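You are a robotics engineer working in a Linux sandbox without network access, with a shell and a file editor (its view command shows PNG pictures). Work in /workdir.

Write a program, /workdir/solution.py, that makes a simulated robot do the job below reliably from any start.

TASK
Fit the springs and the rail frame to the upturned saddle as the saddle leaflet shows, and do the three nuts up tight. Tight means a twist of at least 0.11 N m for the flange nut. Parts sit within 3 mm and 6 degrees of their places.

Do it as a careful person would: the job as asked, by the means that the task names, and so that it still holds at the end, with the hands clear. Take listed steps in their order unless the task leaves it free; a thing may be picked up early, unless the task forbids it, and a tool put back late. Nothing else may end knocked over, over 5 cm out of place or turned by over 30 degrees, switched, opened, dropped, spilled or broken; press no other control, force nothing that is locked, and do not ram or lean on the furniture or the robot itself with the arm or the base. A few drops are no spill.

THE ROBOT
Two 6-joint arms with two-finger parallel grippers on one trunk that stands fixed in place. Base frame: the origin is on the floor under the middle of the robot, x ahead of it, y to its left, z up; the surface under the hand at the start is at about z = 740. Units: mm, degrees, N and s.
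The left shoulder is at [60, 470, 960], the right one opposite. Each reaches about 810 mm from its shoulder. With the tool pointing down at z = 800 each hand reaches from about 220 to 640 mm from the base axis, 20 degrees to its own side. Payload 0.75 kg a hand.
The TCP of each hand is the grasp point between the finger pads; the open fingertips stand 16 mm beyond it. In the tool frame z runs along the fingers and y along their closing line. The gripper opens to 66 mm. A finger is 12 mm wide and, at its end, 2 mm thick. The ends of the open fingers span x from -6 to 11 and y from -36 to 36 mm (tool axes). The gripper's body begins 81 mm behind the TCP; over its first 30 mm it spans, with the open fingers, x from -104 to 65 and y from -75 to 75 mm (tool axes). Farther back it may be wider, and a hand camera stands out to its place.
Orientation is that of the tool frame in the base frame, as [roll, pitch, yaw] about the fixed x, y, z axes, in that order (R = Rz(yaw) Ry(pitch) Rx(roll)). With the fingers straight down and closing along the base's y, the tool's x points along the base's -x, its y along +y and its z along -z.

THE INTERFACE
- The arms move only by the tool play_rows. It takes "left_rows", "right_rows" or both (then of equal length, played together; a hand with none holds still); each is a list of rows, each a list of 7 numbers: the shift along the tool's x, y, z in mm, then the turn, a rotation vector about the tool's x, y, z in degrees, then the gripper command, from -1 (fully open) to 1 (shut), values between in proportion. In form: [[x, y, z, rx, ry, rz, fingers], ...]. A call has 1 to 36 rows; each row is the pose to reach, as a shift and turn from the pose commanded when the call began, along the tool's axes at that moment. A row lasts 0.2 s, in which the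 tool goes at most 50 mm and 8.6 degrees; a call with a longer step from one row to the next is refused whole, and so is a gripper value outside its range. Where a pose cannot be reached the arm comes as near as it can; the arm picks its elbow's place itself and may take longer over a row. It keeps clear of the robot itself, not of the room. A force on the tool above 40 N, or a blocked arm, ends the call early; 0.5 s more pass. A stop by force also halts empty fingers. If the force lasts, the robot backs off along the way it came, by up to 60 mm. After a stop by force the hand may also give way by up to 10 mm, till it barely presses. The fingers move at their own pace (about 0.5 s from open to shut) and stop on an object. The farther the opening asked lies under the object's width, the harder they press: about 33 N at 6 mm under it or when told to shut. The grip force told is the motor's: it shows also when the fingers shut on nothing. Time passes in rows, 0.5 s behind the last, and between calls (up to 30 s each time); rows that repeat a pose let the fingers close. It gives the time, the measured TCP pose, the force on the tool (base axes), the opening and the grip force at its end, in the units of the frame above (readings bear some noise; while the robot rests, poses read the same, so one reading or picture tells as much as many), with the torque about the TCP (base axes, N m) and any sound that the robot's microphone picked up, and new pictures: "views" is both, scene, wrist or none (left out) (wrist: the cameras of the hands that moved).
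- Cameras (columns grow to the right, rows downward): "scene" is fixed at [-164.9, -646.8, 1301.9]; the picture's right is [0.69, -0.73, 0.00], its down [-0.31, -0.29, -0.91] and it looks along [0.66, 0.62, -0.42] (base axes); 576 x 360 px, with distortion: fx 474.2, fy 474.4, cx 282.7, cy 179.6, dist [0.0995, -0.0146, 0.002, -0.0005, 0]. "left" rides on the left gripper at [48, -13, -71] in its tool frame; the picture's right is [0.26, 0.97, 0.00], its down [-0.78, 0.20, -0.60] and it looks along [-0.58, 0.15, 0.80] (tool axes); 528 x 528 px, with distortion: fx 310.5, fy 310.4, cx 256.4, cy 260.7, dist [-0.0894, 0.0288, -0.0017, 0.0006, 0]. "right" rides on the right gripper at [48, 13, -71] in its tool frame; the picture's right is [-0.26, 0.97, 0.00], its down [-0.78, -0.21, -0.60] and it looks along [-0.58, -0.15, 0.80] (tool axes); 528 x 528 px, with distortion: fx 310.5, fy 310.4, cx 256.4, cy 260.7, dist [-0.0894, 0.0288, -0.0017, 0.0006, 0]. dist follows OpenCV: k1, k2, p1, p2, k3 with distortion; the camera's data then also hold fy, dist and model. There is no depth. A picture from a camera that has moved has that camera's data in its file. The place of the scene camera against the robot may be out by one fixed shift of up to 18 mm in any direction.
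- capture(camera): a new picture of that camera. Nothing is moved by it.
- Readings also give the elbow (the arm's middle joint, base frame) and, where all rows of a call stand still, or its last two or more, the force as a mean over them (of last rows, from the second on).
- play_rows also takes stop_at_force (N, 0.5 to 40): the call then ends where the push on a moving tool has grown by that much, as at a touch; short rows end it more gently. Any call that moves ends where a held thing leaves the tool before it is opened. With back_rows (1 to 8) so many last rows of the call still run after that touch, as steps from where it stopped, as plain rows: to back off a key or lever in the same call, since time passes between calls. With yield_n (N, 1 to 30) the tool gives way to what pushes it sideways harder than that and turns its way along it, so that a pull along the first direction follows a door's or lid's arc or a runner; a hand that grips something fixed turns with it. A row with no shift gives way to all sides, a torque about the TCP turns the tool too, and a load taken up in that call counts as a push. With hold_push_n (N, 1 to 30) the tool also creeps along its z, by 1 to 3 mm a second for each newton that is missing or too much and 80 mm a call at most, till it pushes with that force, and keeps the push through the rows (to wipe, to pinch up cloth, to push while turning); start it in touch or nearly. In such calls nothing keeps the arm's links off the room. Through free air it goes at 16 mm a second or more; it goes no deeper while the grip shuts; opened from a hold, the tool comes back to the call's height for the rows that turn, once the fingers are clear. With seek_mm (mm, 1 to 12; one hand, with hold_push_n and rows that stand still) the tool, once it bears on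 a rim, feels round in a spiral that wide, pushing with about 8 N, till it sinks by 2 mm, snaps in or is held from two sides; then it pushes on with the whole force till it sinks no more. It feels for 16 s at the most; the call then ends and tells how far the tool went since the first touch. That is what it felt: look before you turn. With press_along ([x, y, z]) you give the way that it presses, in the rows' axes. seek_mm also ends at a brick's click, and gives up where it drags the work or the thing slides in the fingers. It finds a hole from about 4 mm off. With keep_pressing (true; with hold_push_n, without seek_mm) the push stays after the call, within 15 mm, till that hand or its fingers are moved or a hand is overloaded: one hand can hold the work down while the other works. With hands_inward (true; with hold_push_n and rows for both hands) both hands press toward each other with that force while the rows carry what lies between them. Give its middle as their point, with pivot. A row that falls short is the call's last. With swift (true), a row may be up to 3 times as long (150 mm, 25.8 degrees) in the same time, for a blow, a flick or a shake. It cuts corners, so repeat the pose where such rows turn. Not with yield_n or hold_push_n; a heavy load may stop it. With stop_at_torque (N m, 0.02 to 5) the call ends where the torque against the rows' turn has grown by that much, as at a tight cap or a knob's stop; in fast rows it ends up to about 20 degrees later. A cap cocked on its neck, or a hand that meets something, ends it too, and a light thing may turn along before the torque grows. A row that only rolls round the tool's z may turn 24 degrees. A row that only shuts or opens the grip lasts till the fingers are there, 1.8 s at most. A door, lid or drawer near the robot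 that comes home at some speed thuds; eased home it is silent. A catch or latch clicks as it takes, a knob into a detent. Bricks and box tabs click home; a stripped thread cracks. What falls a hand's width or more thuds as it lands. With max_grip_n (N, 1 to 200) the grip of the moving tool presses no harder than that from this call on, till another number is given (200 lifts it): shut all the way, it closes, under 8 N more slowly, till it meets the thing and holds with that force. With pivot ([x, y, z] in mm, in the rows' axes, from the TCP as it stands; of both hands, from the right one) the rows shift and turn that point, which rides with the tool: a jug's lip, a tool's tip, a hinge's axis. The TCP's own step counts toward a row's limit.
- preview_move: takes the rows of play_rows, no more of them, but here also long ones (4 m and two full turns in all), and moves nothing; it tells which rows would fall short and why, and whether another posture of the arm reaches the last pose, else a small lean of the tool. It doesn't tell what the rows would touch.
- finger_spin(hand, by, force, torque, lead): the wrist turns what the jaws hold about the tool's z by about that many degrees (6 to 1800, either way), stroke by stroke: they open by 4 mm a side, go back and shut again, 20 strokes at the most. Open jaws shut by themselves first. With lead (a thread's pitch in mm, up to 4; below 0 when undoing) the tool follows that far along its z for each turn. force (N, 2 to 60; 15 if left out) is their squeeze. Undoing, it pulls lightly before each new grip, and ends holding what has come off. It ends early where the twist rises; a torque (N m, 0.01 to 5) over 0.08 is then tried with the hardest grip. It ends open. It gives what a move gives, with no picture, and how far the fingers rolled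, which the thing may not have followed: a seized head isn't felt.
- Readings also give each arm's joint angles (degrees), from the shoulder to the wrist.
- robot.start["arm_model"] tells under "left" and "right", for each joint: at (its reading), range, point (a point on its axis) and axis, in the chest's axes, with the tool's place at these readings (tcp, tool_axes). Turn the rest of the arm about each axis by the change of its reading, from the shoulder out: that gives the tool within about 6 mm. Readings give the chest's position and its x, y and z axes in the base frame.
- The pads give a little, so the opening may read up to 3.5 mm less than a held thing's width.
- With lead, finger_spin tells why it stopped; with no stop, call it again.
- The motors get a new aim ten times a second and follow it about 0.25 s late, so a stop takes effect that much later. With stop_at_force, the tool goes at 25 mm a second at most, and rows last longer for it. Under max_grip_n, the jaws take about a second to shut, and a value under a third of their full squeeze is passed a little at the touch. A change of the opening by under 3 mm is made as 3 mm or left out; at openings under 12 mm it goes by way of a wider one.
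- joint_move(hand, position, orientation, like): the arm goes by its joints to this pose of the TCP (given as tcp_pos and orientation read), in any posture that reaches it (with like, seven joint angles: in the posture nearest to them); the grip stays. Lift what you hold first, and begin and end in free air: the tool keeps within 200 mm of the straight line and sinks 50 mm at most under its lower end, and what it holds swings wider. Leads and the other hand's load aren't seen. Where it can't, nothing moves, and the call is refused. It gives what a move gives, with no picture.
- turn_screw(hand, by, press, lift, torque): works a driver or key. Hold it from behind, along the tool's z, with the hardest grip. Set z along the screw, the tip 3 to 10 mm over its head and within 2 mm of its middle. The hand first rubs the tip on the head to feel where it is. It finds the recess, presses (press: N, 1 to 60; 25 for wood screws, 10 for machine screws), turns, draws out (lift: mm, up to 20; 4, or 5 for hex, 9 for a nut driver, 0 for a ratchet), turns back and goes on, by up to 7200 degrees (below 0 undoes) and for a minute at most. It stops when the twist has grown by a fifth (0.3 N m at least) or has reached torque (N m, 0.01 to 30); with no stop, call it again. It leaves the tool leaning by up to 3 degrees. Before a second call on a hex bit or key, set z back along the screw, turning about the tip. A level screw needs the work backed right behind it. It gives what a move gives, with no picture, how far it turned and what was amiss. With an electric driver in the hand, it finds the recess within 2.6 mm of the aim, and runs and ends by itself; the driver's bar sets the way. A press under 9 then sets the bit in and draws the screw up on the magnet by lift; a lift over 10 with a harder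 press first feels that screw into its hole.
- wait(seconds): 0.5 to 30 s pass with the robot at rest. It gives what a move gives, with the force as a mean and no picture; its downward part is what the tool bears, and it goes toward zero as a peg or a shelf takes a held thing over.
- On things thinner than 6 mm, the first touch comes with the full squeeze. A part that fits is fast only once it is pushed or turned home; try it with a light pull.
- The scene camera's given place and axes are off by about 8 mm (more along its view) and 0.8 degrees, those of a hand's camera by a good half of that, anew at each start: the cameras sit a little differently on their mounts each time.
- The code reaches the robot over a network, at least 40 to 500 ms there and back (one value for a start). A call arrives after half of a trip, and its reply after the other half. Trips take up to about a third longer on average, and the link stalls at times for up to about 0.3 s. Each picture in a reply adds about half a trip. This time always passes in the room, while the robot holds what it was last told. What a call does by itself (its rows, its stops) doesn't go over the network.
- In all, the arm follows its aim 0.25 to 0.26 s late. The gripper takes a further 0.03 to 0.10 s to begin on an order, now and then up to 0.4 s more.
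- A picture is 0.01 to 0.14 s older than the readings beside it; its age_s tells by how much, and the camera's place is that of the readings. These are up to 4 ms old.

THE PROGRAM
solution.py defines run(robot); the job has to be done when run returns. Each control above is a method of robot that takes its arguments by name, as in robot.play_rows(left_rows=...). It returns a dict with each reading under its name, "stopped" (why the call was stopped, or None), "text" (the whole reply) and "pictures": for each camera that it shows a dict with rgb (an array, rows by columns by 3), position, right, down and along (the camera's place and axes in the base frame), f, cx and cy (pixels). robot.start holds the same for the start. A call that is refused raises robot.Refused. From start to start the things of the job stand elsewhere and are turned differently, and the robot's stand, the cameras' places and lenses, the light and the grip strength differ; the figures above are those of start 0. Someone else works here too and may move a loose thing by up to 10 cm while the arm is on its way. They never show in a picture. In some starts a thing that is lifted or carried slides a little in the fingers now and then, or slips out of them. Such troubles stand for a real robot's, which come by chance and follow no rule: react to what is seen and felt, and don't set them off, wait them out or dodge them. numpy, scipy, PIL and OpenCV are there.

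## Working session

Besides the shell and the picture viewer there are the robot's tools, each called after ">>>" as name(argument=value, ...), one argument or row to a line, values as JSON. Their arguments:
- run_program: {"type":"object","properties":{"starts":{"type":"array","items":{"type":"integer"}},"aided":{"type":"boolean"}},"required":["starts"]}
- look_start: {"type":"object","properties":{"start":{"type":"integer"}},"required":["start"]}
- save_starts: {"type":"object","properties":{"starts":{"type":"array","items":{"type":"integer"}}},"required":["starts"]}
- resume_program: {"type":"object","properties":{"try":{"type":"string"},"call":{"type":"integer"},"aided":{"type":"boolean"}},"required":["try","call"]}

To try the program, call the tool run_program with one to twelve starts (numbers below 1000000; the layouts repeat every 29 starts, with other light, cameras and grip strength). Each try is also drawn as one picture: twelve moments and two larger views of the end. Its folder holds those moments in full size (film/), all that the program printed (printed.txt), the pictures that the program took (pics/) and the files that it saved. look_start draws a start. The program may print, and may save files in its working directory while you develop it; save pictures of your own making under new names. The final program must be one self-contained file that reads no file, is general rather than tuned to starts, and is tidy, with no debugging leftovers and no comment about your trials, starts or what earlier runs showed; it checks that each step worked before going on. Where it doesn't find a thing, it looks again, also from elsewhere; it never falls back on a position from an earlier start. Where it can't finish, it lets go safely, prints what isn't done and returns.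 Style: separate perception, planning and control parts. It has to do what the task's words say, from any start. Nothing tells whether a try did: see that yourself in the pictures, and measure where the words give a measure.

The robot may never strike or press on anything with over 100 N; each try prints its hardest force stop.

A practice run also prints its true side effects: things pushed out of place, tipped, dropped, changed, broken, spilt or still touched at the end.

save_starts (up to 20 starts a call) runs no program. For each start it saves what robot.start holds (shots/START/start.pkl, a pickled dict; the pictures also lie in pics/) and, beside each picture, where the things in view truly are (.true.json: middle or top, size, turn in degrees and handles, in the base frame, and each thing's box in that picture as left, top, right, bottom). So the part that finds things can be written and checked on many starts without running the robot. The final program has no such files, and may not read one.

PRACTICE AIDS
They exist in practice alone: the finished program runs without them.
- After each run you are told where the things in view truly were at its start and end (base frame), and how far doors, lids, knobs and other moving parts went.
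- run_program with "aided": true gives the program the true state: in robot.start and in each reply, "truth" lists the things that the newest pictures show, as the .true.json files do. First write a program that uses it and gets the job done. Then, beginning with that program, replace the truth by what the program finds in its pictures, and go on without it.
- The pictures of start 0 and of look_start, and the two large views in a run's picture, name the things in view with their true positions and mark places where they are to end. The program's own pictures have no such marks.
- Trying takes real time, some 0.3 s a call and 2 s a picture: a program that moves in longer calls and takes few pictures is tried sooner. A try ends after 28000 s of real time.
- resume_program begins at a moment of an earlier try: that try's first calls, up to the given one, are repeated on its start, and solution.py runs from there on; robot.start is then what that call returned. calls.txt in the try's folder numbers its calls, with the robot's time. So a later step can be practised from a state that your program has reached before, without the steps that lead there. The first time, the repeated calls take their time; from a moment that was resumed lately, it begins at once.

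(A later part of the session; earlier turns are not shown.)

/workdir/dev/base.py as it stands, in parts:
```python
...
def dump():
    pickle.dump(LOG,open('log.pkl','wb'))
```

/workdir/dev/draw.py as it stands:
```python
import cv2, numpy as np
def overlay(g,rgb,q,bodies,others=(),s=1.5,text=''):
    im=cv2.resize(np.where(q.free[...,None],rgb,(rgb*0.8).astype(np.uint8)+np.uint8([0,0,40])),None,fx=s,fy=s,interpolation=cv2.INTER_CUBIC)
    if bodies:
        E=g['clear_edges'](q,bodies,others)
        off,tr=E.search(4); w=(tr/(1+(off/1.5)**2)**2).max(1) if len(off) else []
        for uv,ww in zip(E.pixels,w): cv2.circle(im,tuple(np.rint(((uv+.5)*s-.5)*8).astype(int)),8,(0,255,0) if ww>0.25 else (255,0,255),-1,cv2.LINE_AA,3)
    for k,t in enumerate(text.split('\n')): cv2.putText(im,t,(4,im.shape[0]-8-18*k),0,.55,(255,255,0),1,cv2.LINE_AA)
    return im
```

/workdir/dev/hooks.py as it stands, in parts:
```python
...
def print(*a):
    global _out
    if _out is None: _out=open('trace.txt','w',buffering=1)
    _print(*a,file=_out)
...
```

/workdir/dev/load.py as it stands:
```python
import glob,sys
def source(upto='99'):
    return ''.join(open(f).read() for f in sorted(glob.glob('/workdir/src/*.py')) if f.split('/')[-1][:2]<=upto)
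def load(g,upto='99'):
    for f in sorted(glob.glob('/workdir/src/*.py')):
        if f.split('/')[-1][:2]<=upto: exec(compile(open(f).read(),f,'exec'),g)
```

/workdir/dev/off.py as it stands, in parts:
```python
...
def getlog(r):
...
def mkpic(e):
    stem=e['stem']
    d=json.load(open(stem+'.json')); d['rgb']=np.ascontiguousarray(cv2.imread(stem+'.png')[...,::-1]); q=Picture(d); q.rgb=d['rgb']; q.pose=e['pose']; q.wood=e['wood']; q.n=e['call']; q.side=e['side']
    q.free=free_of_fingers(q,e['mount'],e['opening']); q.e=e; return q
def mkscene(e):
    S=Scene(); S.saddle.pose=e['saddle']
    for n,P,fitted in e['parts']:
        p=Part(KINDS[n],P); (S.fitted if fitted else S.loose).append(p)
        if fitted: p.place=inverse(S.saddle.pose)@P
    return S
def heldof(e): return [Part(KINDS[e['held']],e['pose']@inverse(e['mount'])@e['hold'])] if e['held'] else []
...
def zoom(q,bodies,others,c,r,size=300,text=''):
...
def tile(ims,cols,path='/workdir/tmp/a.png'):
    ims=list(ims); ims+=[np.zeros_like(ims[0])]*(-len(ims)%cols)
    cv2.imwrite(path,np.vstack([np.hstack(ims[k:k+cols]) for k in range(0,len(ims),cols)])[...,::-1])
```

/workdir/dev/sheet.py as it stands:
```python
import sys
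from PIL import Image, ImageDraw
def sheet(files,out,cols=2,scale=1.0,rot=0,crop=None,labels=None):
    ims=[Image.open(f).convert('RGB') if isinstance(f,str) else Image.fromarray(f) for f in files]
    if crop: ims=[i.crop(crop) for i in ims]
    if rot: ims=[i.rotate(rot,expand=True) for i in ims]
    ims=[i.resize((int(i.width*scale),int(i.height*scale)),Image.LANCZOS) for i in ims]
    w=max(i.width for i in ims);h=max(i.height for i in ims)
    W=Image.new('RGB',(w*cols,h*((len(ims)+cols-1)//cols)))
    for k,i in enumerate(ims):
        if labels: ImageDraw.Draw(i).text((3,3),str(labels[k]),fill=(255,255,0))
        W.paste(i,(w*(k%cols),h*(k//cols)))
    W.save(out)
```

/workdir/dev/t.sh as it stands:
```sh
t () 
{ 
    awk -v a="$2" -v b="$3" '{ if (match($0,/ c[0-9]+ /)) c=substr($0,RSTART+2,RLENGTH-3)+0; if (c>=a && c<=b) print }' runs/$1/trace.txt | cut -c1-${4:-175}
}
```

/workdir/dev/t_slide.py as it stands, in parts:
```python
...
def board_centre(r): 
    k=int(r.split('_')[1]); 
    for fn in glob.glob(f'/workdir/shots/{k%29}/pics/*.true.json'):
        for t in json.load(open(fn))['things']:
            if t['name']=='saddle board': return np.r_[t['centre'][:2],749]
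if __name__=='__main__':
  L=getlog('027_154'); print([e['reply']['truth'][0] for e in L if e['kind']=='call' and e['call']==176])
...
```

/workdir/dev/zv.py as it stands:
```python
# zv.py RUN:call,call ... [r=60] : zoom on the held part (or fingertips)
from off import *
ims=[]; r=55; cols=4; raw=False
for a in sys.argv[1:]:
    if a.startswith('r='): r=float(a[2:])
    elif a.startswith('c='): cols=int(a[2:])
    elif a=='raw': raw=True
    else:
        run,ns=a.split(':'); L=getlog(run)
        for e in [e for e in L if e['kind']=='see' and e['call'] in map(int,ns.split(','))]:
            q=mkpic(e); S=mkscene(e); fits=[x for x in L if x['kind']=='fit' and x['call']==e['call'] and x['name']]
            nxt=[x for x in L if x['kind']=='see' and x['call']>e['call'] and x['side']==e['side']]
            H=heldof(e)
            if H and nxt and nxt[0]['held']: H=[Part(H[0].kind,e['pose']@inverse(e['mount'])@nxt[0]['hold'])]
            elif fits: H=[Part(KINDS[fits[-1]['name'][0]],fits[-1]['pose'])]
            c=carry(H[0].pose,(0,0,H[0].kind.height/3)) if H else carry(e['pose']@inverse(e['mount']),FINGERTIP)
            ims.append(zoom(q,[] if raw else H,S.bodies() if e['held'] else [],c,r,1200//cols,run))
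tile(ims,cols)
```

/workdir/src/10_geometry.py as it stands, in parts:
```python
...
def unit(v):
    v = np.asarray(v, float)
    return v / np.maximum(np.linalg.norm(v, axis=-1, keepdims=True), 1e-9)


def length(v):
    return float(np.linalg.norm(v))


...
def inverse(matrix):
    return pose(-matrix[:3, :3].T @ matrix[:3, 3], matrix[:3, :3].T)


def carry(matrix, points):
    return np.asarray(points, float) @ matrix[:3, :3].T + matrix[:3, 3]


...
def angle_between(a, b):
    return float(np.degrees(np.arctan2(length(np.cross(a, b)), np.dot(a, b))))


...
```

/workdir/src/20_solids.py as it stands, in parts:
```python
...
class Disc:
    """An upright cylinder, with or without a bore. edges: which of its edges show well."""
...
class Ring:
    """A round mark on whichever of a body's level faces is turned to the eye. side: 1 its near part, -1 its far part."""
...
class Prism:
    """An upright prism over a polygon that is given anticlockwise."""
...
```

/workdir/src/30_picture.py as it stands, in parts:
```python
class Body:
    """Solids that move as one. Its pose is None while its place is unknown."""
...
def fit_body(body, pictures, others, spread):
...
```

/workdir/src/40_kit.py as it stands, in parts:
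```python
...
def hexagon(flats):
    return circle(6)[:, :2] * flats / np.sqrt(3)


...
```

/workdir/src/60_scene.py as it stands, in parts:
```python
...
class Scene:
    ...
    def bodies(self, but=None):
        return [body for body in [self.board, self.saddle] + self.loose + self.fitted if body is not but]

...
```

```bash
cd /workdir && source dev/t.sh; t 027_start159 176 187 150 | grep -v "see#"; echo; grep -n "PLAN flange\|SAY" runs/027_start159/trace.txt | cut -c1-150 | head; t 027_start159 224 235 150 | grep -v "see#\|fit(pin\|fit(_res"
```

```text
  r c176 t493 rt1270 tip [33.6 80.8 136.3] err [-0.2 1.7 -2.8 -0.1 -0.0 0.2] q [45 -41 55 1 61 -1] F [6 6 1] tw 0.01 op 13.0
  _thread [7.3]
  _align [11.8, 0.7]
  r c177 t495 rt1276 tip [35.3 80.9 125.4] err [0.7 0.8 -0.0 0.1 0.0 0.2] q [45 -41 56 1 60 -1] F [7 6 0] tw -0.04 op 13.0
    fit(_find_in_hand) #177 share 0.89 n 36 d [0.0 -0.2 0.0 -0.5 0.3 0.0] at [36.9 81.2 116.5] tilt [0.2 0.4]
    fit(_find_in_hand) #177 share 0.89 n 36 d [-0.1 -0.3 0.1 -1.5 1.2 0.2] at [36.7 81.1 116.6] tilt [1.1 1.4]
    IN HAND True hold [0.9 -0.8 4.2 0.1 7.1 -0.5] miss [-1.8 -1.5 -11.6 0.4 -0.2 -0.1]
  r c178 t496 rt1282 tip [33.6 79.7 124.5] err [-0.8 -0.6 -0.3 -0.1 0.3 -0.1] q [45 -41 55 1 60 -1] F [1 1 -1] tw 0.04 op 13.0
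    fit(_find_in_hand) #178 share 0.92 n 36 d [0.1 -0.0 -0.1 -0.3 0.2 0.0] at [34.6 79.8 115.7] tilt [0.9 0.9]
    fit(_find_in_hand) #178 share 0.92 n 36 d [0.0 -0.1 -0.1 -0.8 0.6 0.2] at [34.6 79.7 115.7] tilt [1.3 1.4]
    IN HAND True hold [0.8 -0.8 4.3 0.2 7.2 -0.5] miss [0.5 0.0 -10.8 0.9 -0.9 -0.1]
  r c179 t498 rt1286 tip [33.7 79.8 124.7] err [-0.7 -0.4 -0.1 -0.2 0.3 0.1] q [45 -41 55 1 60 -1] F [-2 -2 -1] tw 0.04 op 13.0
    fit(_find_in_hand) #179 share 0.91 n 36 d [-0.0 -0.1 0.0 -0.3 0.2 -0.0] at [34.8 79.9 116.1] tilt [0.8 0.8]
    fit(_find_in_hand) #179 share 0.92 n 36 d [-0.1 -0.2 0.1 -0.8 0.6 0.0] at [34.7 79.8 116.1] tilt [1.3 1.4]
    IN HAND True hold [0.8 -0.8 4.2 0.2 7.2 -0.5] miss [0.3 -0.1 -11.2 0.8 -0.8 -0.2]
  r c180 t499 rt1291 tip [33.8 79.9 125.0] err [-0.7 -0.3 0.0 -0.1 0.2 -0.0] q [45 -41 55 1 61 -1] F [-1 -1 -1] tw 0.02 op 13.0
    fit(_find_in_hand) #180 share 0.93 n 36 d [0.0 -0.0 -0.1 -0.3 0.2 0.0] at [35.0 80.1 116.3] tilt [0.8 0.8]
    fit(_find_in_hand) #180 share 0.94 n 36 d [-0.0 -0.1 -0.1 -0.9 0.6 0.1] at [34.9 80.1 116.3] tilt [1.3 1.4]
    IN HAND True hold [0.8 -0.7 4.3 0.2 7.2 -0.5] miss [0.2 -0.3 -11.4 0.8 -0.8 -0.2]
  r c181 t501 rt1297 tip [34.0 80.0 125.2] err [-0.5 -0.3 0.0 -0.0 0.1 0.0] q [45 -41 55 1 60 -1] F [-4 -2 -1] tw 0.00 op 13.0
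    fit(_find_in_hand) #181 share 0.94 n 36 d [-0.0 -0.1 0.0 -0.3 0.2 0.0] at [35.0 80.1 116.6] tilt [0.8 0.8]
    fit(_find_in_hand) #181 share 0.94 n 36 d [-0.1 -0.2 0.1 -1.1 0.8 0.2] at [34.9 80.0 116.7] tilt [1.4 1.6]
    IN HAND True hold [0.8 -0.8 4.2 0.2 7.2 -0.5] miss [0.1 -0.3 -11.7 0.8 -0.8 -0.2]
  r c182 t503 rt1302 tip [34.0 80.1 125.6] err [-0.5 -0.2 0.1 -0.1 0.2 -0.0] q [45 -41 55 1 60 -1] F [2 2 0] tw 0.01 op 13.0
    fit(_find_in_hand) #182 share 0.94 n 36 d [0.0 -0.0 -0.0 -0.3 0.2 -0.0] at [35.2 80.3 116.8] tilt [0.8 0.8]
    fit(_find_in_hand) #182 share 0.95 n 36 d [-0.1 -0.1 -0.0 -1.0 0.8 -0.0] at [35.1 80.2 116.9] tilt [1.4 1.5]
    IN HAND True hold [0.8 -0.7 4.2 0.2 7.3 -0.5] miss [-0.1 -0.5 -11.9 0.8 -0.8 -0.1]
  _dip [13.6]
  r c183 t505 rt1323 tip [33.2 79.2 117.1] err [0.7 0.6 5.1 0.2 -0.2 0.1] q [45 -40 55 1 61 -1] F [0 0 2] tw -0.05 op 13.0
    fit(_find_in_hand) #183 share 0.90 n 36 d [0.1 0.0 -0.1 -0.0 -0.0 0.0] at [34.3 79.3 108.1] tilt [1.3 1.3]
    fit(_find_in_hand) #183 share 0.90 n 36 d [0.1 0.1 -0.1 0.0 -0.1 0.1] at [34.3 79.4 108.1] tilt [1.2 1.3]
    IN HAND True hold [0.7 -0.7 4.3 0.1 6.9 -0.5] miss [0.8 0.7 -3.2 1.3 -1.3 -0.3]
  _lower [4.0]
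  r c184 t507 rt1346 tip [33.6 79.4 117.0] err [-0.3 -0.4 3.3 0.3 -0.3 -0.1] q [45 -41 58 1 57 -1] F [-2 -2 1] tw -0.05 op 13.0
    fit(_find_in_hand) #184 share 0.91 n 36 d [0.1 0.0 -0.1 0.2 -0.2 -0.0] at [35.0 80.0 108.2] tilt [-0.6 -0.7]
    fit(_find_in_hand) #184 share 0.91 n 36 d [0.2 0.1 -0.1 0.8 -0.7 -0.1] at [35.1 80.1 108.1] tilt [-1.2 -1.2]
    IN HAND True hold [0.7 -0.7 4.3 0.1 6.4 -0.5] miss [-0.0 0.1 -3.3 -0.7 0.6 0.1]
  _let_go []
  r c185 t509 rt1365 tip [33.2 78.8 116.8] err [-0.4 -0.7 -0.1 -0.1 0.1 -0.0] q [45 -41 58 1 57 -1] F [-4 -4 -1] tw -0.04 op 13.0
  set_opening 25.0 c186 t511 rt1374 -> 25.0 gf 0.0
  r c187 t513 rt1379 tip [32.8 77.0 148.9] err [-0.4 -1.8 -3.0 -0.2 0.3 0.1] q [45 -43 55 1 62 -1] F [-5 -5 -4] tw 0.03 op 25.0
    fit(find_on_saddle) #187 share 0.22 n 67 d [-1.2 -1.3 -4.6 0.5 -0.3 8.7] at [33.7 78.5 100.3] tilt [-0.8 -1.2]
  ON SADDLE flange nut None
SAY c187 t513 rt1379 Setback: the flange nut on the far stud is not seen in its place.
JOB recover c187 t513 rt1379
STEP fit flange nut on the far stud c187 t513 rt1379
JOB inspect c187 t513 rt1379

634:PLAN flange nut right cost 0.1+0.1 pitch 10->10 yaw 24->45 from [75.3 -177.5 6.8] to [35.1 79.7 104.9]
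703:SAY c187 t513 rt1379 Setback: the flange nut on the far stud is not seen in its place.
789:PLAN flange nut right cost 0.2+0.2 pitch 10->10 yaw 33->15 from [75.4 -239.4 8.0] to [34.7 79.7 104.9]
833:SAY c235 t663 rt1718 Setback: the flange nut on the far stud is not seen in its place.
924:PLAN flange nut right cost 0.2+0.2 pitch 10->10 yaw 31->75 from [75.7 -301.2 8.0] to [34.8 79.5 104.9]
1034:SAY c317 t922 rt2232 Setback: the flange nut cannot be found.
1098:SAY c349 t1030 rt2426 Setback: the flange nut cannot be found.
1162:SAY c381 t1136 rt2547 Setback: the flange nut cannot be found.
1224:SAY c412 t1241 rt2631 Setback: the flange nut cannot be found.
1288:SAY c444 t1348 rt2726 Setback: the flange nut cannot be found.
  r c224 t639 rt1627 tip [76.2 -239.5 68.1] err [1.1 0.4 0.6 -0.1 -0.1 -0.1] q [10 -53 89 6 46 -28] F [1 0 -1] tw 0.06 op 65.8
  r c225 t642 rt1632 tip [75.5 -239.3 23.2] err [-0.7 0.0 -0.7 0.0 -0.1 -0.2] q [10 -48 90 7 39 -27] F [0 1 -2] tw 0.03 op 25.2
  r c226 t644 rt1634 tip [76.0 -238.8 12.8] err [-1.2 -0.2 0.3 -0.1 0.0 -0.1] q [10 -46 90 7 38 -27] F [-6 -1 -1] tw -0.08 op 25.2
  set_opening 0 c227 t645 rt1637 -> 13.1 gf 33.2
  r c228 t647 rt1643 tip [75.7 -239.4 41.4] err [-0.3 -0.7 -1.4 -0.1 0.2 0.1] q [10 -50 90 6 43 -27] F [-2 1 -2] tw 0.05 op 13.1
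    fit(_find_in_hand) #228 share 0.72 n 31 d [-1.5 -1.0 0.4 -0.0 -0.0 -0.0] at [75.0 -239.7 37.0] tilt [0.2 0.1]
    fit(_find_in_hand) #228 share 0.90 n 28 d [1.3 0.2 -3.0 -3.1 5.4 -0.8] at [77.8 -238.6 33.7] tilt [5.6 3.1]
    IN HAND hold [-1.7 -0.5 3.7 -0.1 6.1 0.7]
  r c229 t651 rt1655 tip [30.0 79.2 137.6] err [-1.3 -0.5 0.2 0.0 -0.0 0.2] q [48 -40 52 -9 66 35] F [1 1 -0] tw -0.03 op 13.1
  _thread [7.3]
  _align [11.8, 0.7]
  r c230 t653 rt1659 tip [32.3 79.5 123.8] err [0.3 -0.6 -0.4 -0.1 0.4 -0.1] q [48 -39 52 -9 65 35] F [-8 -9 -2] tw 0.00 op 13.1
    fit(_find_in_hand) #230 share 0.91 n 28 d [0.1 -0.1 -0.1 -0.0 -0.0 -0.0] at [35.6 80.3 116.5] tilt [0.2 -0.0]
    fit(_find_in_hand) #230 share 0.91 n 28 d [0.4 -0.0 -0.3 0.2 -0.9 -0.1] at [35.9 80.3 116.3] tilt [-0.7 -0.2]
    IN HAND True hold [-1.7 -0.6 3.8 -0.1 6.1 0.7] miss [-0.5 -0.6 -11.6 -0.0 -0.2 0.1]
  _dip [13.3]
  r c231 t656 rt1676 tip [32.3 80.2 116.4] err [1.2 1.7 5.5 0.4 -0.4 -0.0] q [48 -38 52 -9 65 35] F [-0 0 2] tw -0.02 op 13.1
    fit(_find_in_hand) #231 share 0.96 n 28 d [0.1 -0.0 -0.1 -0.0 -0.1 -0.0] at [35.2 79.8 108.5] tilt [0.7 0.8]
    fit(_find_in_hand) #231 share 0.96 n 28 d [0.3 -0.0 -0.2 0.1 -0.7 0.1] at [35.4 79.8 108.3] tilt [0.1 0.7]
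    IN HAND True hold [-1.8 -0.6 3.9 -0.0 6.1 0.7] miss [-0.0 -0.4 -3.6 0.8 -0.7 0.1]
  _lower [4.0]
  r c232 t658 rt1692 tip [33.4 80.7 116.2] err [1.5 1.4 3.7 0.2 -0.3 -0.0] q [48 -38 53 -9 63 35] F [3 4 2] tw -0.03 op 13.1
    fit(_find_in_hand) #232 share 0.96 n 28 d [0.1 -0.0 -0.1 -0.0 -0.1 -0.0] at [37.0 81.3 108.9] tilt [-0.4 -0.2]
    fit(_find_in_hand) #232 share 0.96 n 28 d [0.3 -0.0 -0.2 0.1 -0.8 0.1] at [37.2 81.3 108.7] tilt [-1.2 -0.3]
    IN HAND True hold [-1.8 -0.6 3.9 -0.0 6.1 0.7] miss [-1.8 -1.9 -4.0 -0.2 0.4 -0.1]
  _let_go []
  r c233 t660 rt1705 tip [33.6 80.8 116.6] err [0.0 -0.2 0.1 -0.0 0.1 -0.0] q [48 -38 53 -9 63 35] F [-3 -4 -2] tw -0.01 op 13.1
  set_opening 25.0 c234 t661 rt1714 -> 25.1 gf 0.1
  r c235 t663 rt1718 tip [32.7 80.0 149.2] err [-0.8 -0.7 -2.4 -0.2 0.1 -0.1] q [48 -40 50 -9 68 34] F [3 3 -0] tw 0.03 op 25.1
    fit(find_on_saddle) #235 share 0.17 n 67 d [-1.8 -1.3 -4.8 -0.1 0.1 1.7] at [33.0 78.2 100.1] tilt [-0.3 -0.2]
  ON SADDLE flange nut None
SAY c235 t663 rt1718 Setback: the flange nut on the far stud is not seen in its place.
JOB recover c235 t663 rt1718
STEP fit flange nut on the far stud c235 t663 rt1718
JOB inspect c235 t663 rt1718
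```

```bash
cd /workdir/dev && sed -i 's/^for a in sys.argv\[1:\]:/for a in sorted(sys.argv[1:],key=lambda a: ":" in a):/' zv.py && cat > t_nuts.py <<'E'
from off import *
def nutcases(pattern='02[237]'):
    out=[]
    for d in sorted(glob.glob(f'/workdir/runs/{pattern}_start*')):
        r=d.split('/')[-1].replace('start',''); L=getlog(r); cur=None
        for e in L:
            if e['kind']!='see': continue
            if e['held']=='flange nut':
                if cur is None: cur=[]; out.append((r,cur))
                cur.append(e)
            else: cur=None
    return out
if __name__=='__main__':
    C=nutcases(); pickle.dump(C,open('/workdir/tmp/nutcases.pkl','wb')); print(len(C),sum(len(c) for _,c in C))
    ims=[]
    for r,c in C[::5][:24]:
        e=c[0]; q=mkpic(e); H=heldof(e)
        ims.append(zoom(q,[],[],carry(H[0].pose,(0,0,5)),15,200,r))
    tile(ims,6)
E
python3 t_nuts.py
```

```text
92 547
```

View /workdir/tmp/a.png

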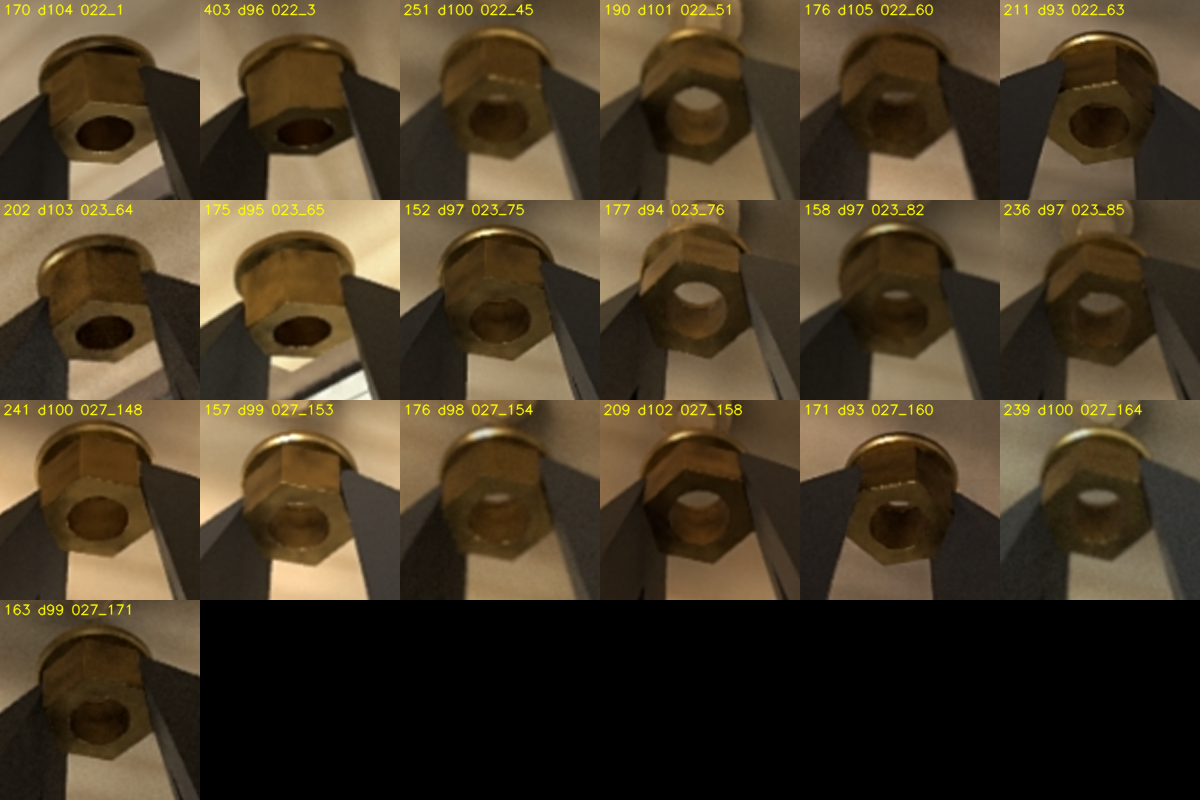

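```bash
cd /workdir/dev && cat > t_slide2.py <<'E'
from t_slide import *
C=pickle.load(open('/workdir/tmp/nutcases.pkl','rb')); logs={}
for r,c in C:
    if r not in logs: logs={r:{e['call']:e['reply'] for e in getlog(r) if e['kind']=='call'}}
    R=logs[r]; B=board_centre(r); h0=c[0]['hold']; out=[]; big=False
    for e in c:
        tool=e['pose']@inverse(e['mount']); mid=carry(tool@h0,(0,0,5.5))
        T=[t for t in R[e['call']].get('truth') or [] if t['name']=='flange nut']
        if not T: continue
        t=min(T,key=lambda t:length(np.array(t['centre'])-B-mid)); d=np.array(t['centre'])-B-mid
        if length(d)>12: continue
        d0=angle_between((tool@h0)[:3,2],Z_AXIS); d1=angle_between((tool@e['hold'])[:3,2],Z_AXIS)
        out.append(f"c{e['call']} dz {d[2]:.1f}/{(carry(tool@e['hold'],(0,0,5.5))-mid)[2]:.1f} tilt {t['tilt']}/{d0:.0f}/{d1:.0f}")
        big|=abs(d[2])>1.9 or abs(t['tilt']-d0)>3 or length((e['hold']-h0)[:3,3])>2.3
    if big: print(r,'; '.join(out[:1]+out[1:][::2][:4]))
E
python3 t_slide2.py
```

```text
022_1 c184 dz 0.7/0.0 tilt 0/0/0; c186 dz 1.9/-0.5 tilt 1/1/0; c188 dz 2.2/2.4 tilt 0/0/2; c190 dz 2.4/2.5 tilt 1/2/0; c193 dz 2.4/2.4 tilt 1/2/0
022_39 c215 dz 0.5/0.0 tilt 0/0/0; c217 dz 0.1/0.8 tilt 2/2/0; c219 dz 0.8/1.8 tilt 5/5/0
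022_45 c267 dz 0.4/0.0 tilt 0/0/0; c269 dz -2.6/0.3 tilt 3/1/0; c271 dz -2.4/-2.3 tilt 0/3/1
022_51 c175 dz -0.4/0.0 tilt 0/0/0; c177 dz -0.0/-3.0 tilt 1/1/0; c179 dz 0.5/-3.2 tilt 2/1/0; c181 dz 0.0/-3.4 tilt 1/1/1
022_54 c249 dz 0.2/0.0 tilt 0/0/0; c251 dz 1.3/0.9 tilt 0/1/0
022_54 c272 dz -0.2/0.0 tilt 1/0/0; c274 dz 1.0/0.6 tilt 1/1/0; c276 dz 1.1/0.5 tilt 0/1/1; c278 dz 1.3/0.3 tilt 1/1/0; c280 dz 0.9/3.3 tilt 0/3/0
022_60 c189 dz -0.1/0.0 tilt 0/0/0; c191 dz 0.7/0.5 tilt 1/1/0; c193 dz 1.3/0.2 tilt 1/0/0
022_63 c171 dz -0.1/0.0 tilt 0/0/0; c173 dz 0.3/-2.7 tilt 2/2/0
023_62 c172 dz 0.4/0.0 tilt 0/0/0; c174 dz 1.7/-0.8 tilt 1/1/0; c176 dz 1.7/-1.0 tilt 2/2/0; c178 dz 1.9/-1.0 tilt 0/3/1
023_64 c214 dz -0.3/0.0 tilt 0/0/0; c216 dz 0.0/-2.9 tilt 3/3/0; c218 dz -0.2/-3.2 tilt 3/3/1; c220 dz 0.0/-3.2 tilt 4/4/1
023_75 c152 dz 0.6/0.0 tilt 0/0/0; c154 dz 1.1/-2.3 tilt 3/4/0
023_75 c165 dz 2.2/0.0 tilt 0/0/0; c167 dz 2.4/1.5 tilt 1/0/0; c169 dz 1.9/1.8 tilt 0/1/1
023_76 c163 dz 0.3/0.0 tilt 0/0/0; c165 dz -2.5/-2.2 tilt 2/2/0; c167 dz -2.3/-3.8 tilt 2/2/0; c169 dz -2.6/-3.9 tilt 2/2/1
023_76 c193 dz -0.4/0.0 tilt 0/0/0; c195 dz 1.6/0.9 tilt 2/2/0; c197 dz 1.5/0.3 tilt 1/2/1; c199 dz 1.4/2.7 tilt 0/3/0
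023_81 c168 dz 0.7/0.0 tilt 3/7/7; c170 dz -0.5/1.3 tilt 4/1/0; c172 dz 0.1/1.4 tilt 0/2/1
023_85 c212 dz 0.5/0.0 tilt 1/0/0; c214 dz -1.9/0.9 tilt 0/0/0; c217 dz -2.0/0.1 tilt 1/1/0; c219 dz -1.9/0.1 tilt 2/0/1; c222 dz -2.2/0.2 tilt 1/1/0
023_85 c248 dz -0.0/0.0 tilt 1/0/0; c250 dz 1.0/0.3 tilt 1/1/0; c252 dz 1.5/-0.6 tilt 2/1/0; c254 dz 2.0/2.0 tilt 2/3/1; c257 dz 2.4/2.9 tilt 3/4/0
023_86 c214 dz 0.8/0.0 tilt 2/0/0; c216 dz 1.9/-0.4 tilt 1/1/0; c218 dz 1.4/2.3 tilt 2/0/2; c220 dz 1.3/2.4 tilt 2/0/1; c222 dz 2.2/2.5 tilt 1/0/2
023_86 c241 dz 1.2/0.0 tilt 0/0/0; c243 dz 1.0/2.8 tilt 1/1/0; c245 dz 1.5/3.2 tilt 1/2/1; c247 dz 1.8/3.2 tilt 1/1/1
027_148 c241 dz -0.2/0.0 tilt 1/0/0; c243 dz -0.7/0.6 tilt 1/0/0; c245 dz -0.5/1.1 tilt 0/1/1
027_148 c256 dz 0.5/0.0 tilt 0/0/0; c258 dz 0.3/-2.1 tilt 1/1/0; c260 dz -0.1/-2.2 tilt 2/2/1; c262 dz -0.4/-2.2 tilt 1/1/0; c265 dz -0.1/-2.2 tilt 1/1/0
027_148 c327 dz 0.1/0.0 tilt 0/0/0; c329 dz -1.2/-0.7 tilt 1/0/0; c331 dz -0.3/0.7 tilt 1/0/1; c333 dz -0.7/0.8 tilt 2/1/1; c335 dz -0.3/0.9 tilt 5/0/1
027_148 c349 dz 0.4/0.0 tilt 1/0/0; c351 dz 0.1/0.8 tilt 1/1/0; c353 dz 0.7/1.1 tilt 1/1/0; c355 dz 0.4/1.2 tilt 0/0/1
027_153 c195 dz -0.3/0.0 tilt 0/0/0; c197 dz 0.2/0.3 tilt 1/1/0; c199 dz -0.1/-2.1 tilt 0/0/1
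027_154 c160 dz 0.7/0.0 tilt 1/0/0; c162 dz 0.4/0.6 tilt 1/1/0; c164 dz 1.2/-1.7 tilt 11/11/0; c166 dz 1.1/-1.9 tilt 10/10/0
027_154 c176 dz 0.4/0.0 tilt 0/0/0; c178 dz 1.1/-2.9 tilt 3/3/0; c180 dz 1.3/-3.3 tilt 3/3/0
027_158 c165 dz -0.7/0.0 tilt 0/0/0; c167 dz 0.7/-2.5 tilt 1/1/0; c169 dz 1.0/-2.6 tilt 1/0/1
027_159 c175 dz 0.4/0.0 tilt 0/0/0; c177 dz -0.2/-3.2 tilt 7/7/0; c179 dz 0.2/-3.3 tilt 6/6/1; c181 dz -0.3/-3.3 tilt 6/6/1; c183 dz 0.0/-3.3 tilt 5/5/2
027_159 c228 dz -0.2/0.0 tilt 0/0/0; c230 dz 0.1/-2.8 tilt 6/6/0; c232 dz -0.3/-2.9 tilt 7/7/0
027_160 c158 dz 0.6/0.0 tilt 0/0/0; c160 dz 0.8/-2.5 tilt 6/5/0; c162 dz 0.2/-2.8 tilt 6/6/0
027_160 c208 dz -0.1/0.0 tilt 0/0/0; c210 dz 0.9/-0.4 tilt 1/1/0; c212 dz 1.3/-0.6 tilt 1/1/0; c214 dz 0.9/-0.7 tilt 1/1/0; c216 dz 1.8/-0.7 tilt 1/1/1
027_164 c200 dz -0.2/0.0 tilt 0/0/0; c202 dz -1.6/0.4 tilt 2/1/0; c204 dz -1.7/-3.5 tilt 10/11/0; c206 dz -1.3/-3.7 tilt 10/11/0; c208 dz -1.6/-3.7 tilt 9/10/1
027_164 c223 dz 0.7/0.0 tilt 0/0/0; c225 dz -1.3/0.6 tilt 1/1/0; c227 dz -1.5/-1.0 tilt 1/1/0; c229 dz -1.5/-1.1 tilt 1/1/0; c231 dz -1.1/-1.0 tilt 0/2/1
027_164 c239 dz -0.4/0.0 tilt 0/0/0; c241 dz 0.5/-1.9 tilt 7/7/0; c243 dz 0.1/1.9 tilt 0/0/1
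027_165 c182 dz 1.1/0.0 tilt 1/9/9; c184 dz 0.7/1.8 tilt 3/6/0; c186 dz -0.1/1.9 tilt 3/5/0; c189 dz -0.0/1.9 tilt 0/6/0; c191 dz 0.9/1.9 tilt 0/5/0
027_165 c207 dz 1.2/0.0 tilt 1/0/0; c209 dz 2.0/-0.2 tilt 1/1/0; c211 dz 2.0/2.4 tilt 2/1/0; c213 dz 2.2/2.6 tilt 2/1/0; c215 dz 2.5/2.7 tilt 0/1/1
027_171 c163 dz 0.8/0.0 tilt 0/0/0; c165 dz -1.2/1.7 tilt 1/0/0; c167 dz -0.8/-0.0 tilt 0/1/1
027_171 c175 dz -0.2/0.0 tilt 0/0/0; c177 dz 0.9/0.6 tilt 1/2/0; c179 dz 1.0/0.6 tilt 0/0/1
```

```bash
cd /workdir/dev && cat > t_slide3.py <<'E'
from t_slide import *
C=pickle.load(open('/workdir/tmp/nutcases.pkl','rb')); logs={}
base=[Disc(0, 0, 9, 0, 2, BRASS, bore=4, step=1.0),Prism(hexagon(NUT_FLATS), 2, 11, BRASS, rounding=0.3, step=1.0)]
V={'base':base,
 'round':[Disc(0, 0, 9, 0, 2, BRASS, bore=4, step=1.0,rounding=0.9),base[1]],
 'hole':base+[Ring(0,0,4.3,0,11,CREASE,step=1.0)],
 'roundhole':[Disc(0, 0, 9, 0, 2, BRASS, bore=4, step=1.0,rounding=0.9),base[1],Ring(0,0,4.3,0,11,CREASE,step=1.0)],
 'rh2':[Disc(0, 0, 8.8, 0, 2, BRASS, bore=4, step=1.6,rounding=0.9),base[1],Ring(0,0,4.3,0,11,CREASE,step=1.0)]}
res={k:[] for k in V}; meta=[]
for r,c in C:
    if r not in logs: logs={r:{e['call']:e['reply'] for e in getlog(r) if e['kind']=='call'}}
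    R=logs[r]; B=board_centre(r); h0=c[0]['hold']
    for e in c[::2]:
        tool=e['pose']@inverse(e['mount']); P=tool@h0; mid=carry(P,(0,0,5.5))
        T=[t for t in R[e['call']].get('truth') or [] if t['name']=='flange nut']
        if not T: continue
        t=min(T,key=lambda t:length(np.array(t['centre'])-B-mid)); d=np.array(t['centre'])-B-mid
        if length(d)>8: continue
        q=mkpic(e); S=mkscene(e); meta.append((r,e['call'],d[2]))
        for k,sol in V.items():
            row=[]
            for sink in (0.5,3.0):
                spread=np.kron(np.eye(2),tool[:3,:3])*(0.6,0.4,0.3,1,1,1)
                ft=fit_body(Body(sol,P),[q],S.bodies(),np.c_[spread,sink*np.eye(6)[2]]); dd=carry(ft.pose,(0,0,5.5))-mid
                row+=[ft.share,dd[2],dd@unit(tool[:3,0]*(1,1,0)),dd@tool[:3,1]]
            res[k].append(row)
dz=np.array([m[2] for m in meta])-0.3
print(len(dz),'null',np.std(dz).round(2))
for k,v in res.items():
    v=np.array(v); e=v[:,5]-dz; slid=np.abs(dz)>1.6
    print(k,'share',v[:,0].mean().round(2),v[:,4].mean().round(2),'wide dz err mean/sd/max',e.mean().round(2),e.std().round(2),np.abs(e).max().round(1),'near err',(v[:,1]-dz).std().round(2),'x',v[:,6].mean().round(2),v[:,6].std().round(2),'y',v[:,7].std().round(2),'slid err',e[slid].std().round(2),'corr',np.corrcoef(v[:,5],dz)[0,1].round(2))
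pickle.dump((meta,res),open('/workdir/tmp/ns3.pkl','wb'))
E
time python3 t_slide3.py
```

```text
285 null 0.97
base share 0.76 0.8 wide dz err mean/sd/max 0.04 1.2 3.1 near err 0.99 x 0.14 0.43 y 0.19 slid err 1.86 corr 0.23
round share 0.74 0.79 wide dz err mean/sd/max -0.09 1.16 2.7 near err 0.95 x 0.08 0.43 y 0.2 slid err 1.8 corr 0.29
hole share 0.69 0.7 wide dz err mean/sd/max -0.28 1.06 3.0 near err 0.92 x 0.16 0.39 y 0.16 slid err 1.67 corr 0.35
roundhole share 0.66 0.68 wide dz err mean/sd/max -0.28 1.04 2.6 near err 0.9 x 0.16 0.38 y 0.17 slid err 1.59 corr 0.38
rh2 share 0.63 0.64 wide dz err mean/sd/max -0.19 0.91 2.5 near err 0.86 x 0.18 0.22 y 0.14 slid err 1.34 corr 0.49
real	1m20.629s
user	1m49.717s
sys	0m0.858s
```

```bash
cd /workdir && source dev/t.sh; t 027_start166 84 93 170 | grep -v "fit(pin\|fit(_res"; grep -n "PLAN\|SAY\|FOUND upp\|FOUND low\|thud" runs/027_start166/trace.txt | cut -c1-170 | sed -n 5,32p
```

```text
  l c84 t256 rt571 tip [-19.2 330.7 19.2] err [0.6 0.9 0.4 -0.1 0.1 -0.1] q [-20 -36 79 -46 58 113] F [2 -0 -3] tw 0.04 op 54.0
  see#84 left share 0.61 n 828 d [0.3 0.0 -0.6 -0.0 0.0 0.1] |u| 1.4 sd [0.12 0.15 0.10] saddle [-0.6 0.0 -0.1]
  l c85 t258 rt574 tip [-21.0 330.2 12.2] err [-1.4 -0.7 2.6 0.0 0.1 -0.2] q [-20 -35 79 -48 58 115] F [-5 1 -0] tw -0.04 op 54.0
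  l c86 t260 rt576 tip [-19.0 330.6 11.3] err [0.5 -0.2 1.7 -0.2 -0.0 0.1] q [-20 -35 79 -48 58 115] F [-2 0 -2] tw 0.03 op 54.0
  l c87 t261 rt578 tip [-18.3 331.6 10.5] err [1.2 0.7 1.0 0.2 -0.2 0.4] q [-20 -35 79 -48 57 115] F [5 -2 -3] tw 0.05 op 54.0
  set_opening 0 c88 t262 rt581 -> 39.5 gf 33.4
  l c89 t265 rt586 tip [-20.7 332.6 41.4] err [-1.5 0.9 0.7 0.1 -0.1 -0.2] q [-20 -39 80 -46 60 112] F [1 0 -2] tw -0.05 op 39.5
  see#89 left share 0.66 n 805 d [-0.1 -0.3 0.0 -0.0 -0.0 -0.1] |u| 0.7 sd [0.20 0.14 0.11] saddle [-0.5 0.1 -0.1]
    fit(_find_in_hand) #89 share 0.86 n 85 d [-0.1 -0.4 -0.1 0.5 -0.0 0.0] at [-21.2 331.0 34.8] tilt [-0.2 -0.5]
    fit(_find_in_hand) #89 share 0.86 n 85 d [-0.1 -0.6 -0.1 0.4 -0.0 0.1] at [-21.2 330.8 34.7] tilt [-0.1 -0.4]
    IN HAND hold [-0.2 0.0 1.7 0.2 0.3 -0.3]
   c90 TEXT {} stopped in row 13 (left hand): the held thing left the tool; the commanded pose is now the measured one |  []
  l c90 t269 rt593 tip [26.9 113.9 129.9] err [-5.6 31.4 -7.0 7.0 2.3 -8.1] q [-49 -31 41 2 48 2] F [2 -3 1] tw 0.02 op 0.0 STOPPED
SAY c90 t269 rt593 Setback: the left arm was stopped on its way.
JOB recover c90 t269 rt593
  set_opening 14.0 c91 t270 rt595 -> 14.1 gf 0.0
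  l c92 t272 rt597 tip [27.0 113.4 136.9] err [0.2 -0.5 -2.9 0.3 0.3 -0.1] q [-49 -31 40 2 50 3] F [-6 5 -2] tw 0.06 op 14.1
  jump l c93 t273 rt599 tip [27.4 113.6 137.2] err [0.4 0.1 0.3 0.0 -0.2 -0.1]
STEP fit upper spring cup on the far stud c93 t273 rt599
JOB survey c93 t273 rt599
46:  FOUND upper spring cup [-19.7 330.3 4.0] [-0 0 -0]
47:  FOUND upper spring cup [-94.9 330.1 4.0] [0 0 0]
48:  FOUND lower spring cup [-19.8 190.1 8.0] [0 0 -0]
49:  FOUND lower spring cup [-94.8 190.0 8.0] [0 -0 -0]
55:PLAN lower spring cup right cost 0.2+1.3 pitch 15->15 yaw 60->30 from [-94.8 190.0 8.0] to [35.3 79.9 28.0]
101:PLAN lower spring cup left cost 0.3+3.0 pitch 20->20 yaw -45->-30 from [-19.8 190.1 8.0] to [-85.1 79.1 28.0]
157:PLAN large spring right cost 0.5+0.7 pitch 15->15 yaw 30->45 from [-178.3 54.5 -9.0] to [34.6 79.8 26.3]
223:PLAN large spring left cost 1.2+0.8 pitch 20->20 yaw -105->-60 from [-162.7 388.1 -9.0] to [-85.2 80.0 26.3]
307:PLAN upper spring cup left cost 2.5+1.6 pitch 40->40 yaw -105->-45 from [-19.7 330.3 4.0] to [34.5 79.9 80.2]
328:SAY c90 t269 rt593 Setback: the left arm was stopped on its way.
355:  FOUND upper spring cup [-95.0 330.2 4.0] [-0 -0 -0]
356:  FOUND lower spring cup [7.0 170.4 0.0] [0 -0 -0]
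382:  FOUND upper spring cup [-95.0 330.3 4.0] [-0 0 -0]
383:  FOUND lower spring cup [7.0 170.5 0.0] [0 0 -0]
409:  FOUND upper spring cup [-95.0 330.3 4.0] [-0 0 -0]
410:  FOUND lower spring cup [7.0 170.5 0.0] [0 0 -0]
417:PLAN upper spring cup left cost 0.0+0.0 pitch 0->0 yaw -45->-60 from [-95.0 330.3 4.0] to [-108.0 238.0 0.0]
454:PLAN upper spring cup right cost 0.6+0.5 pitch 25->25 yaw 60->45 from [-107.0 237.5 0.0] to [34.1 80.2 80.2]
523:  FOUND lower spring cup [6.9 170.4 0.0] [-0 0 -0]
549:  FOUND lower spring cup [6.9 170.4 0.0] [0 -0 -0]
575:  FOUND lower spring cup [6.8 170.4 0.0] [-0 0 -0]
588:  FOUND lower spring cup [6.8 170.4 0.0] [-0 0 -0]
594:SAY c182 t606 rt1289 Setback: the upper spring cup cannot be found.
620:  FOUND lower spring cup [6.9 170.4 0.0] [0 0 -0]
646:  FOUND lower spring cup [6.9 170.4 -0.0] [-0 -0 0]
672:  FOUND lower spring cup [6.9 170.4 -0.0] [-0 -0 0]
685:  FOUND lower spring cup [6.9 170.4 -0.0] [-0 -0 0]
691:SAY c217 t774 rt1653 Setback: the upper spring cup cannot be found.
```

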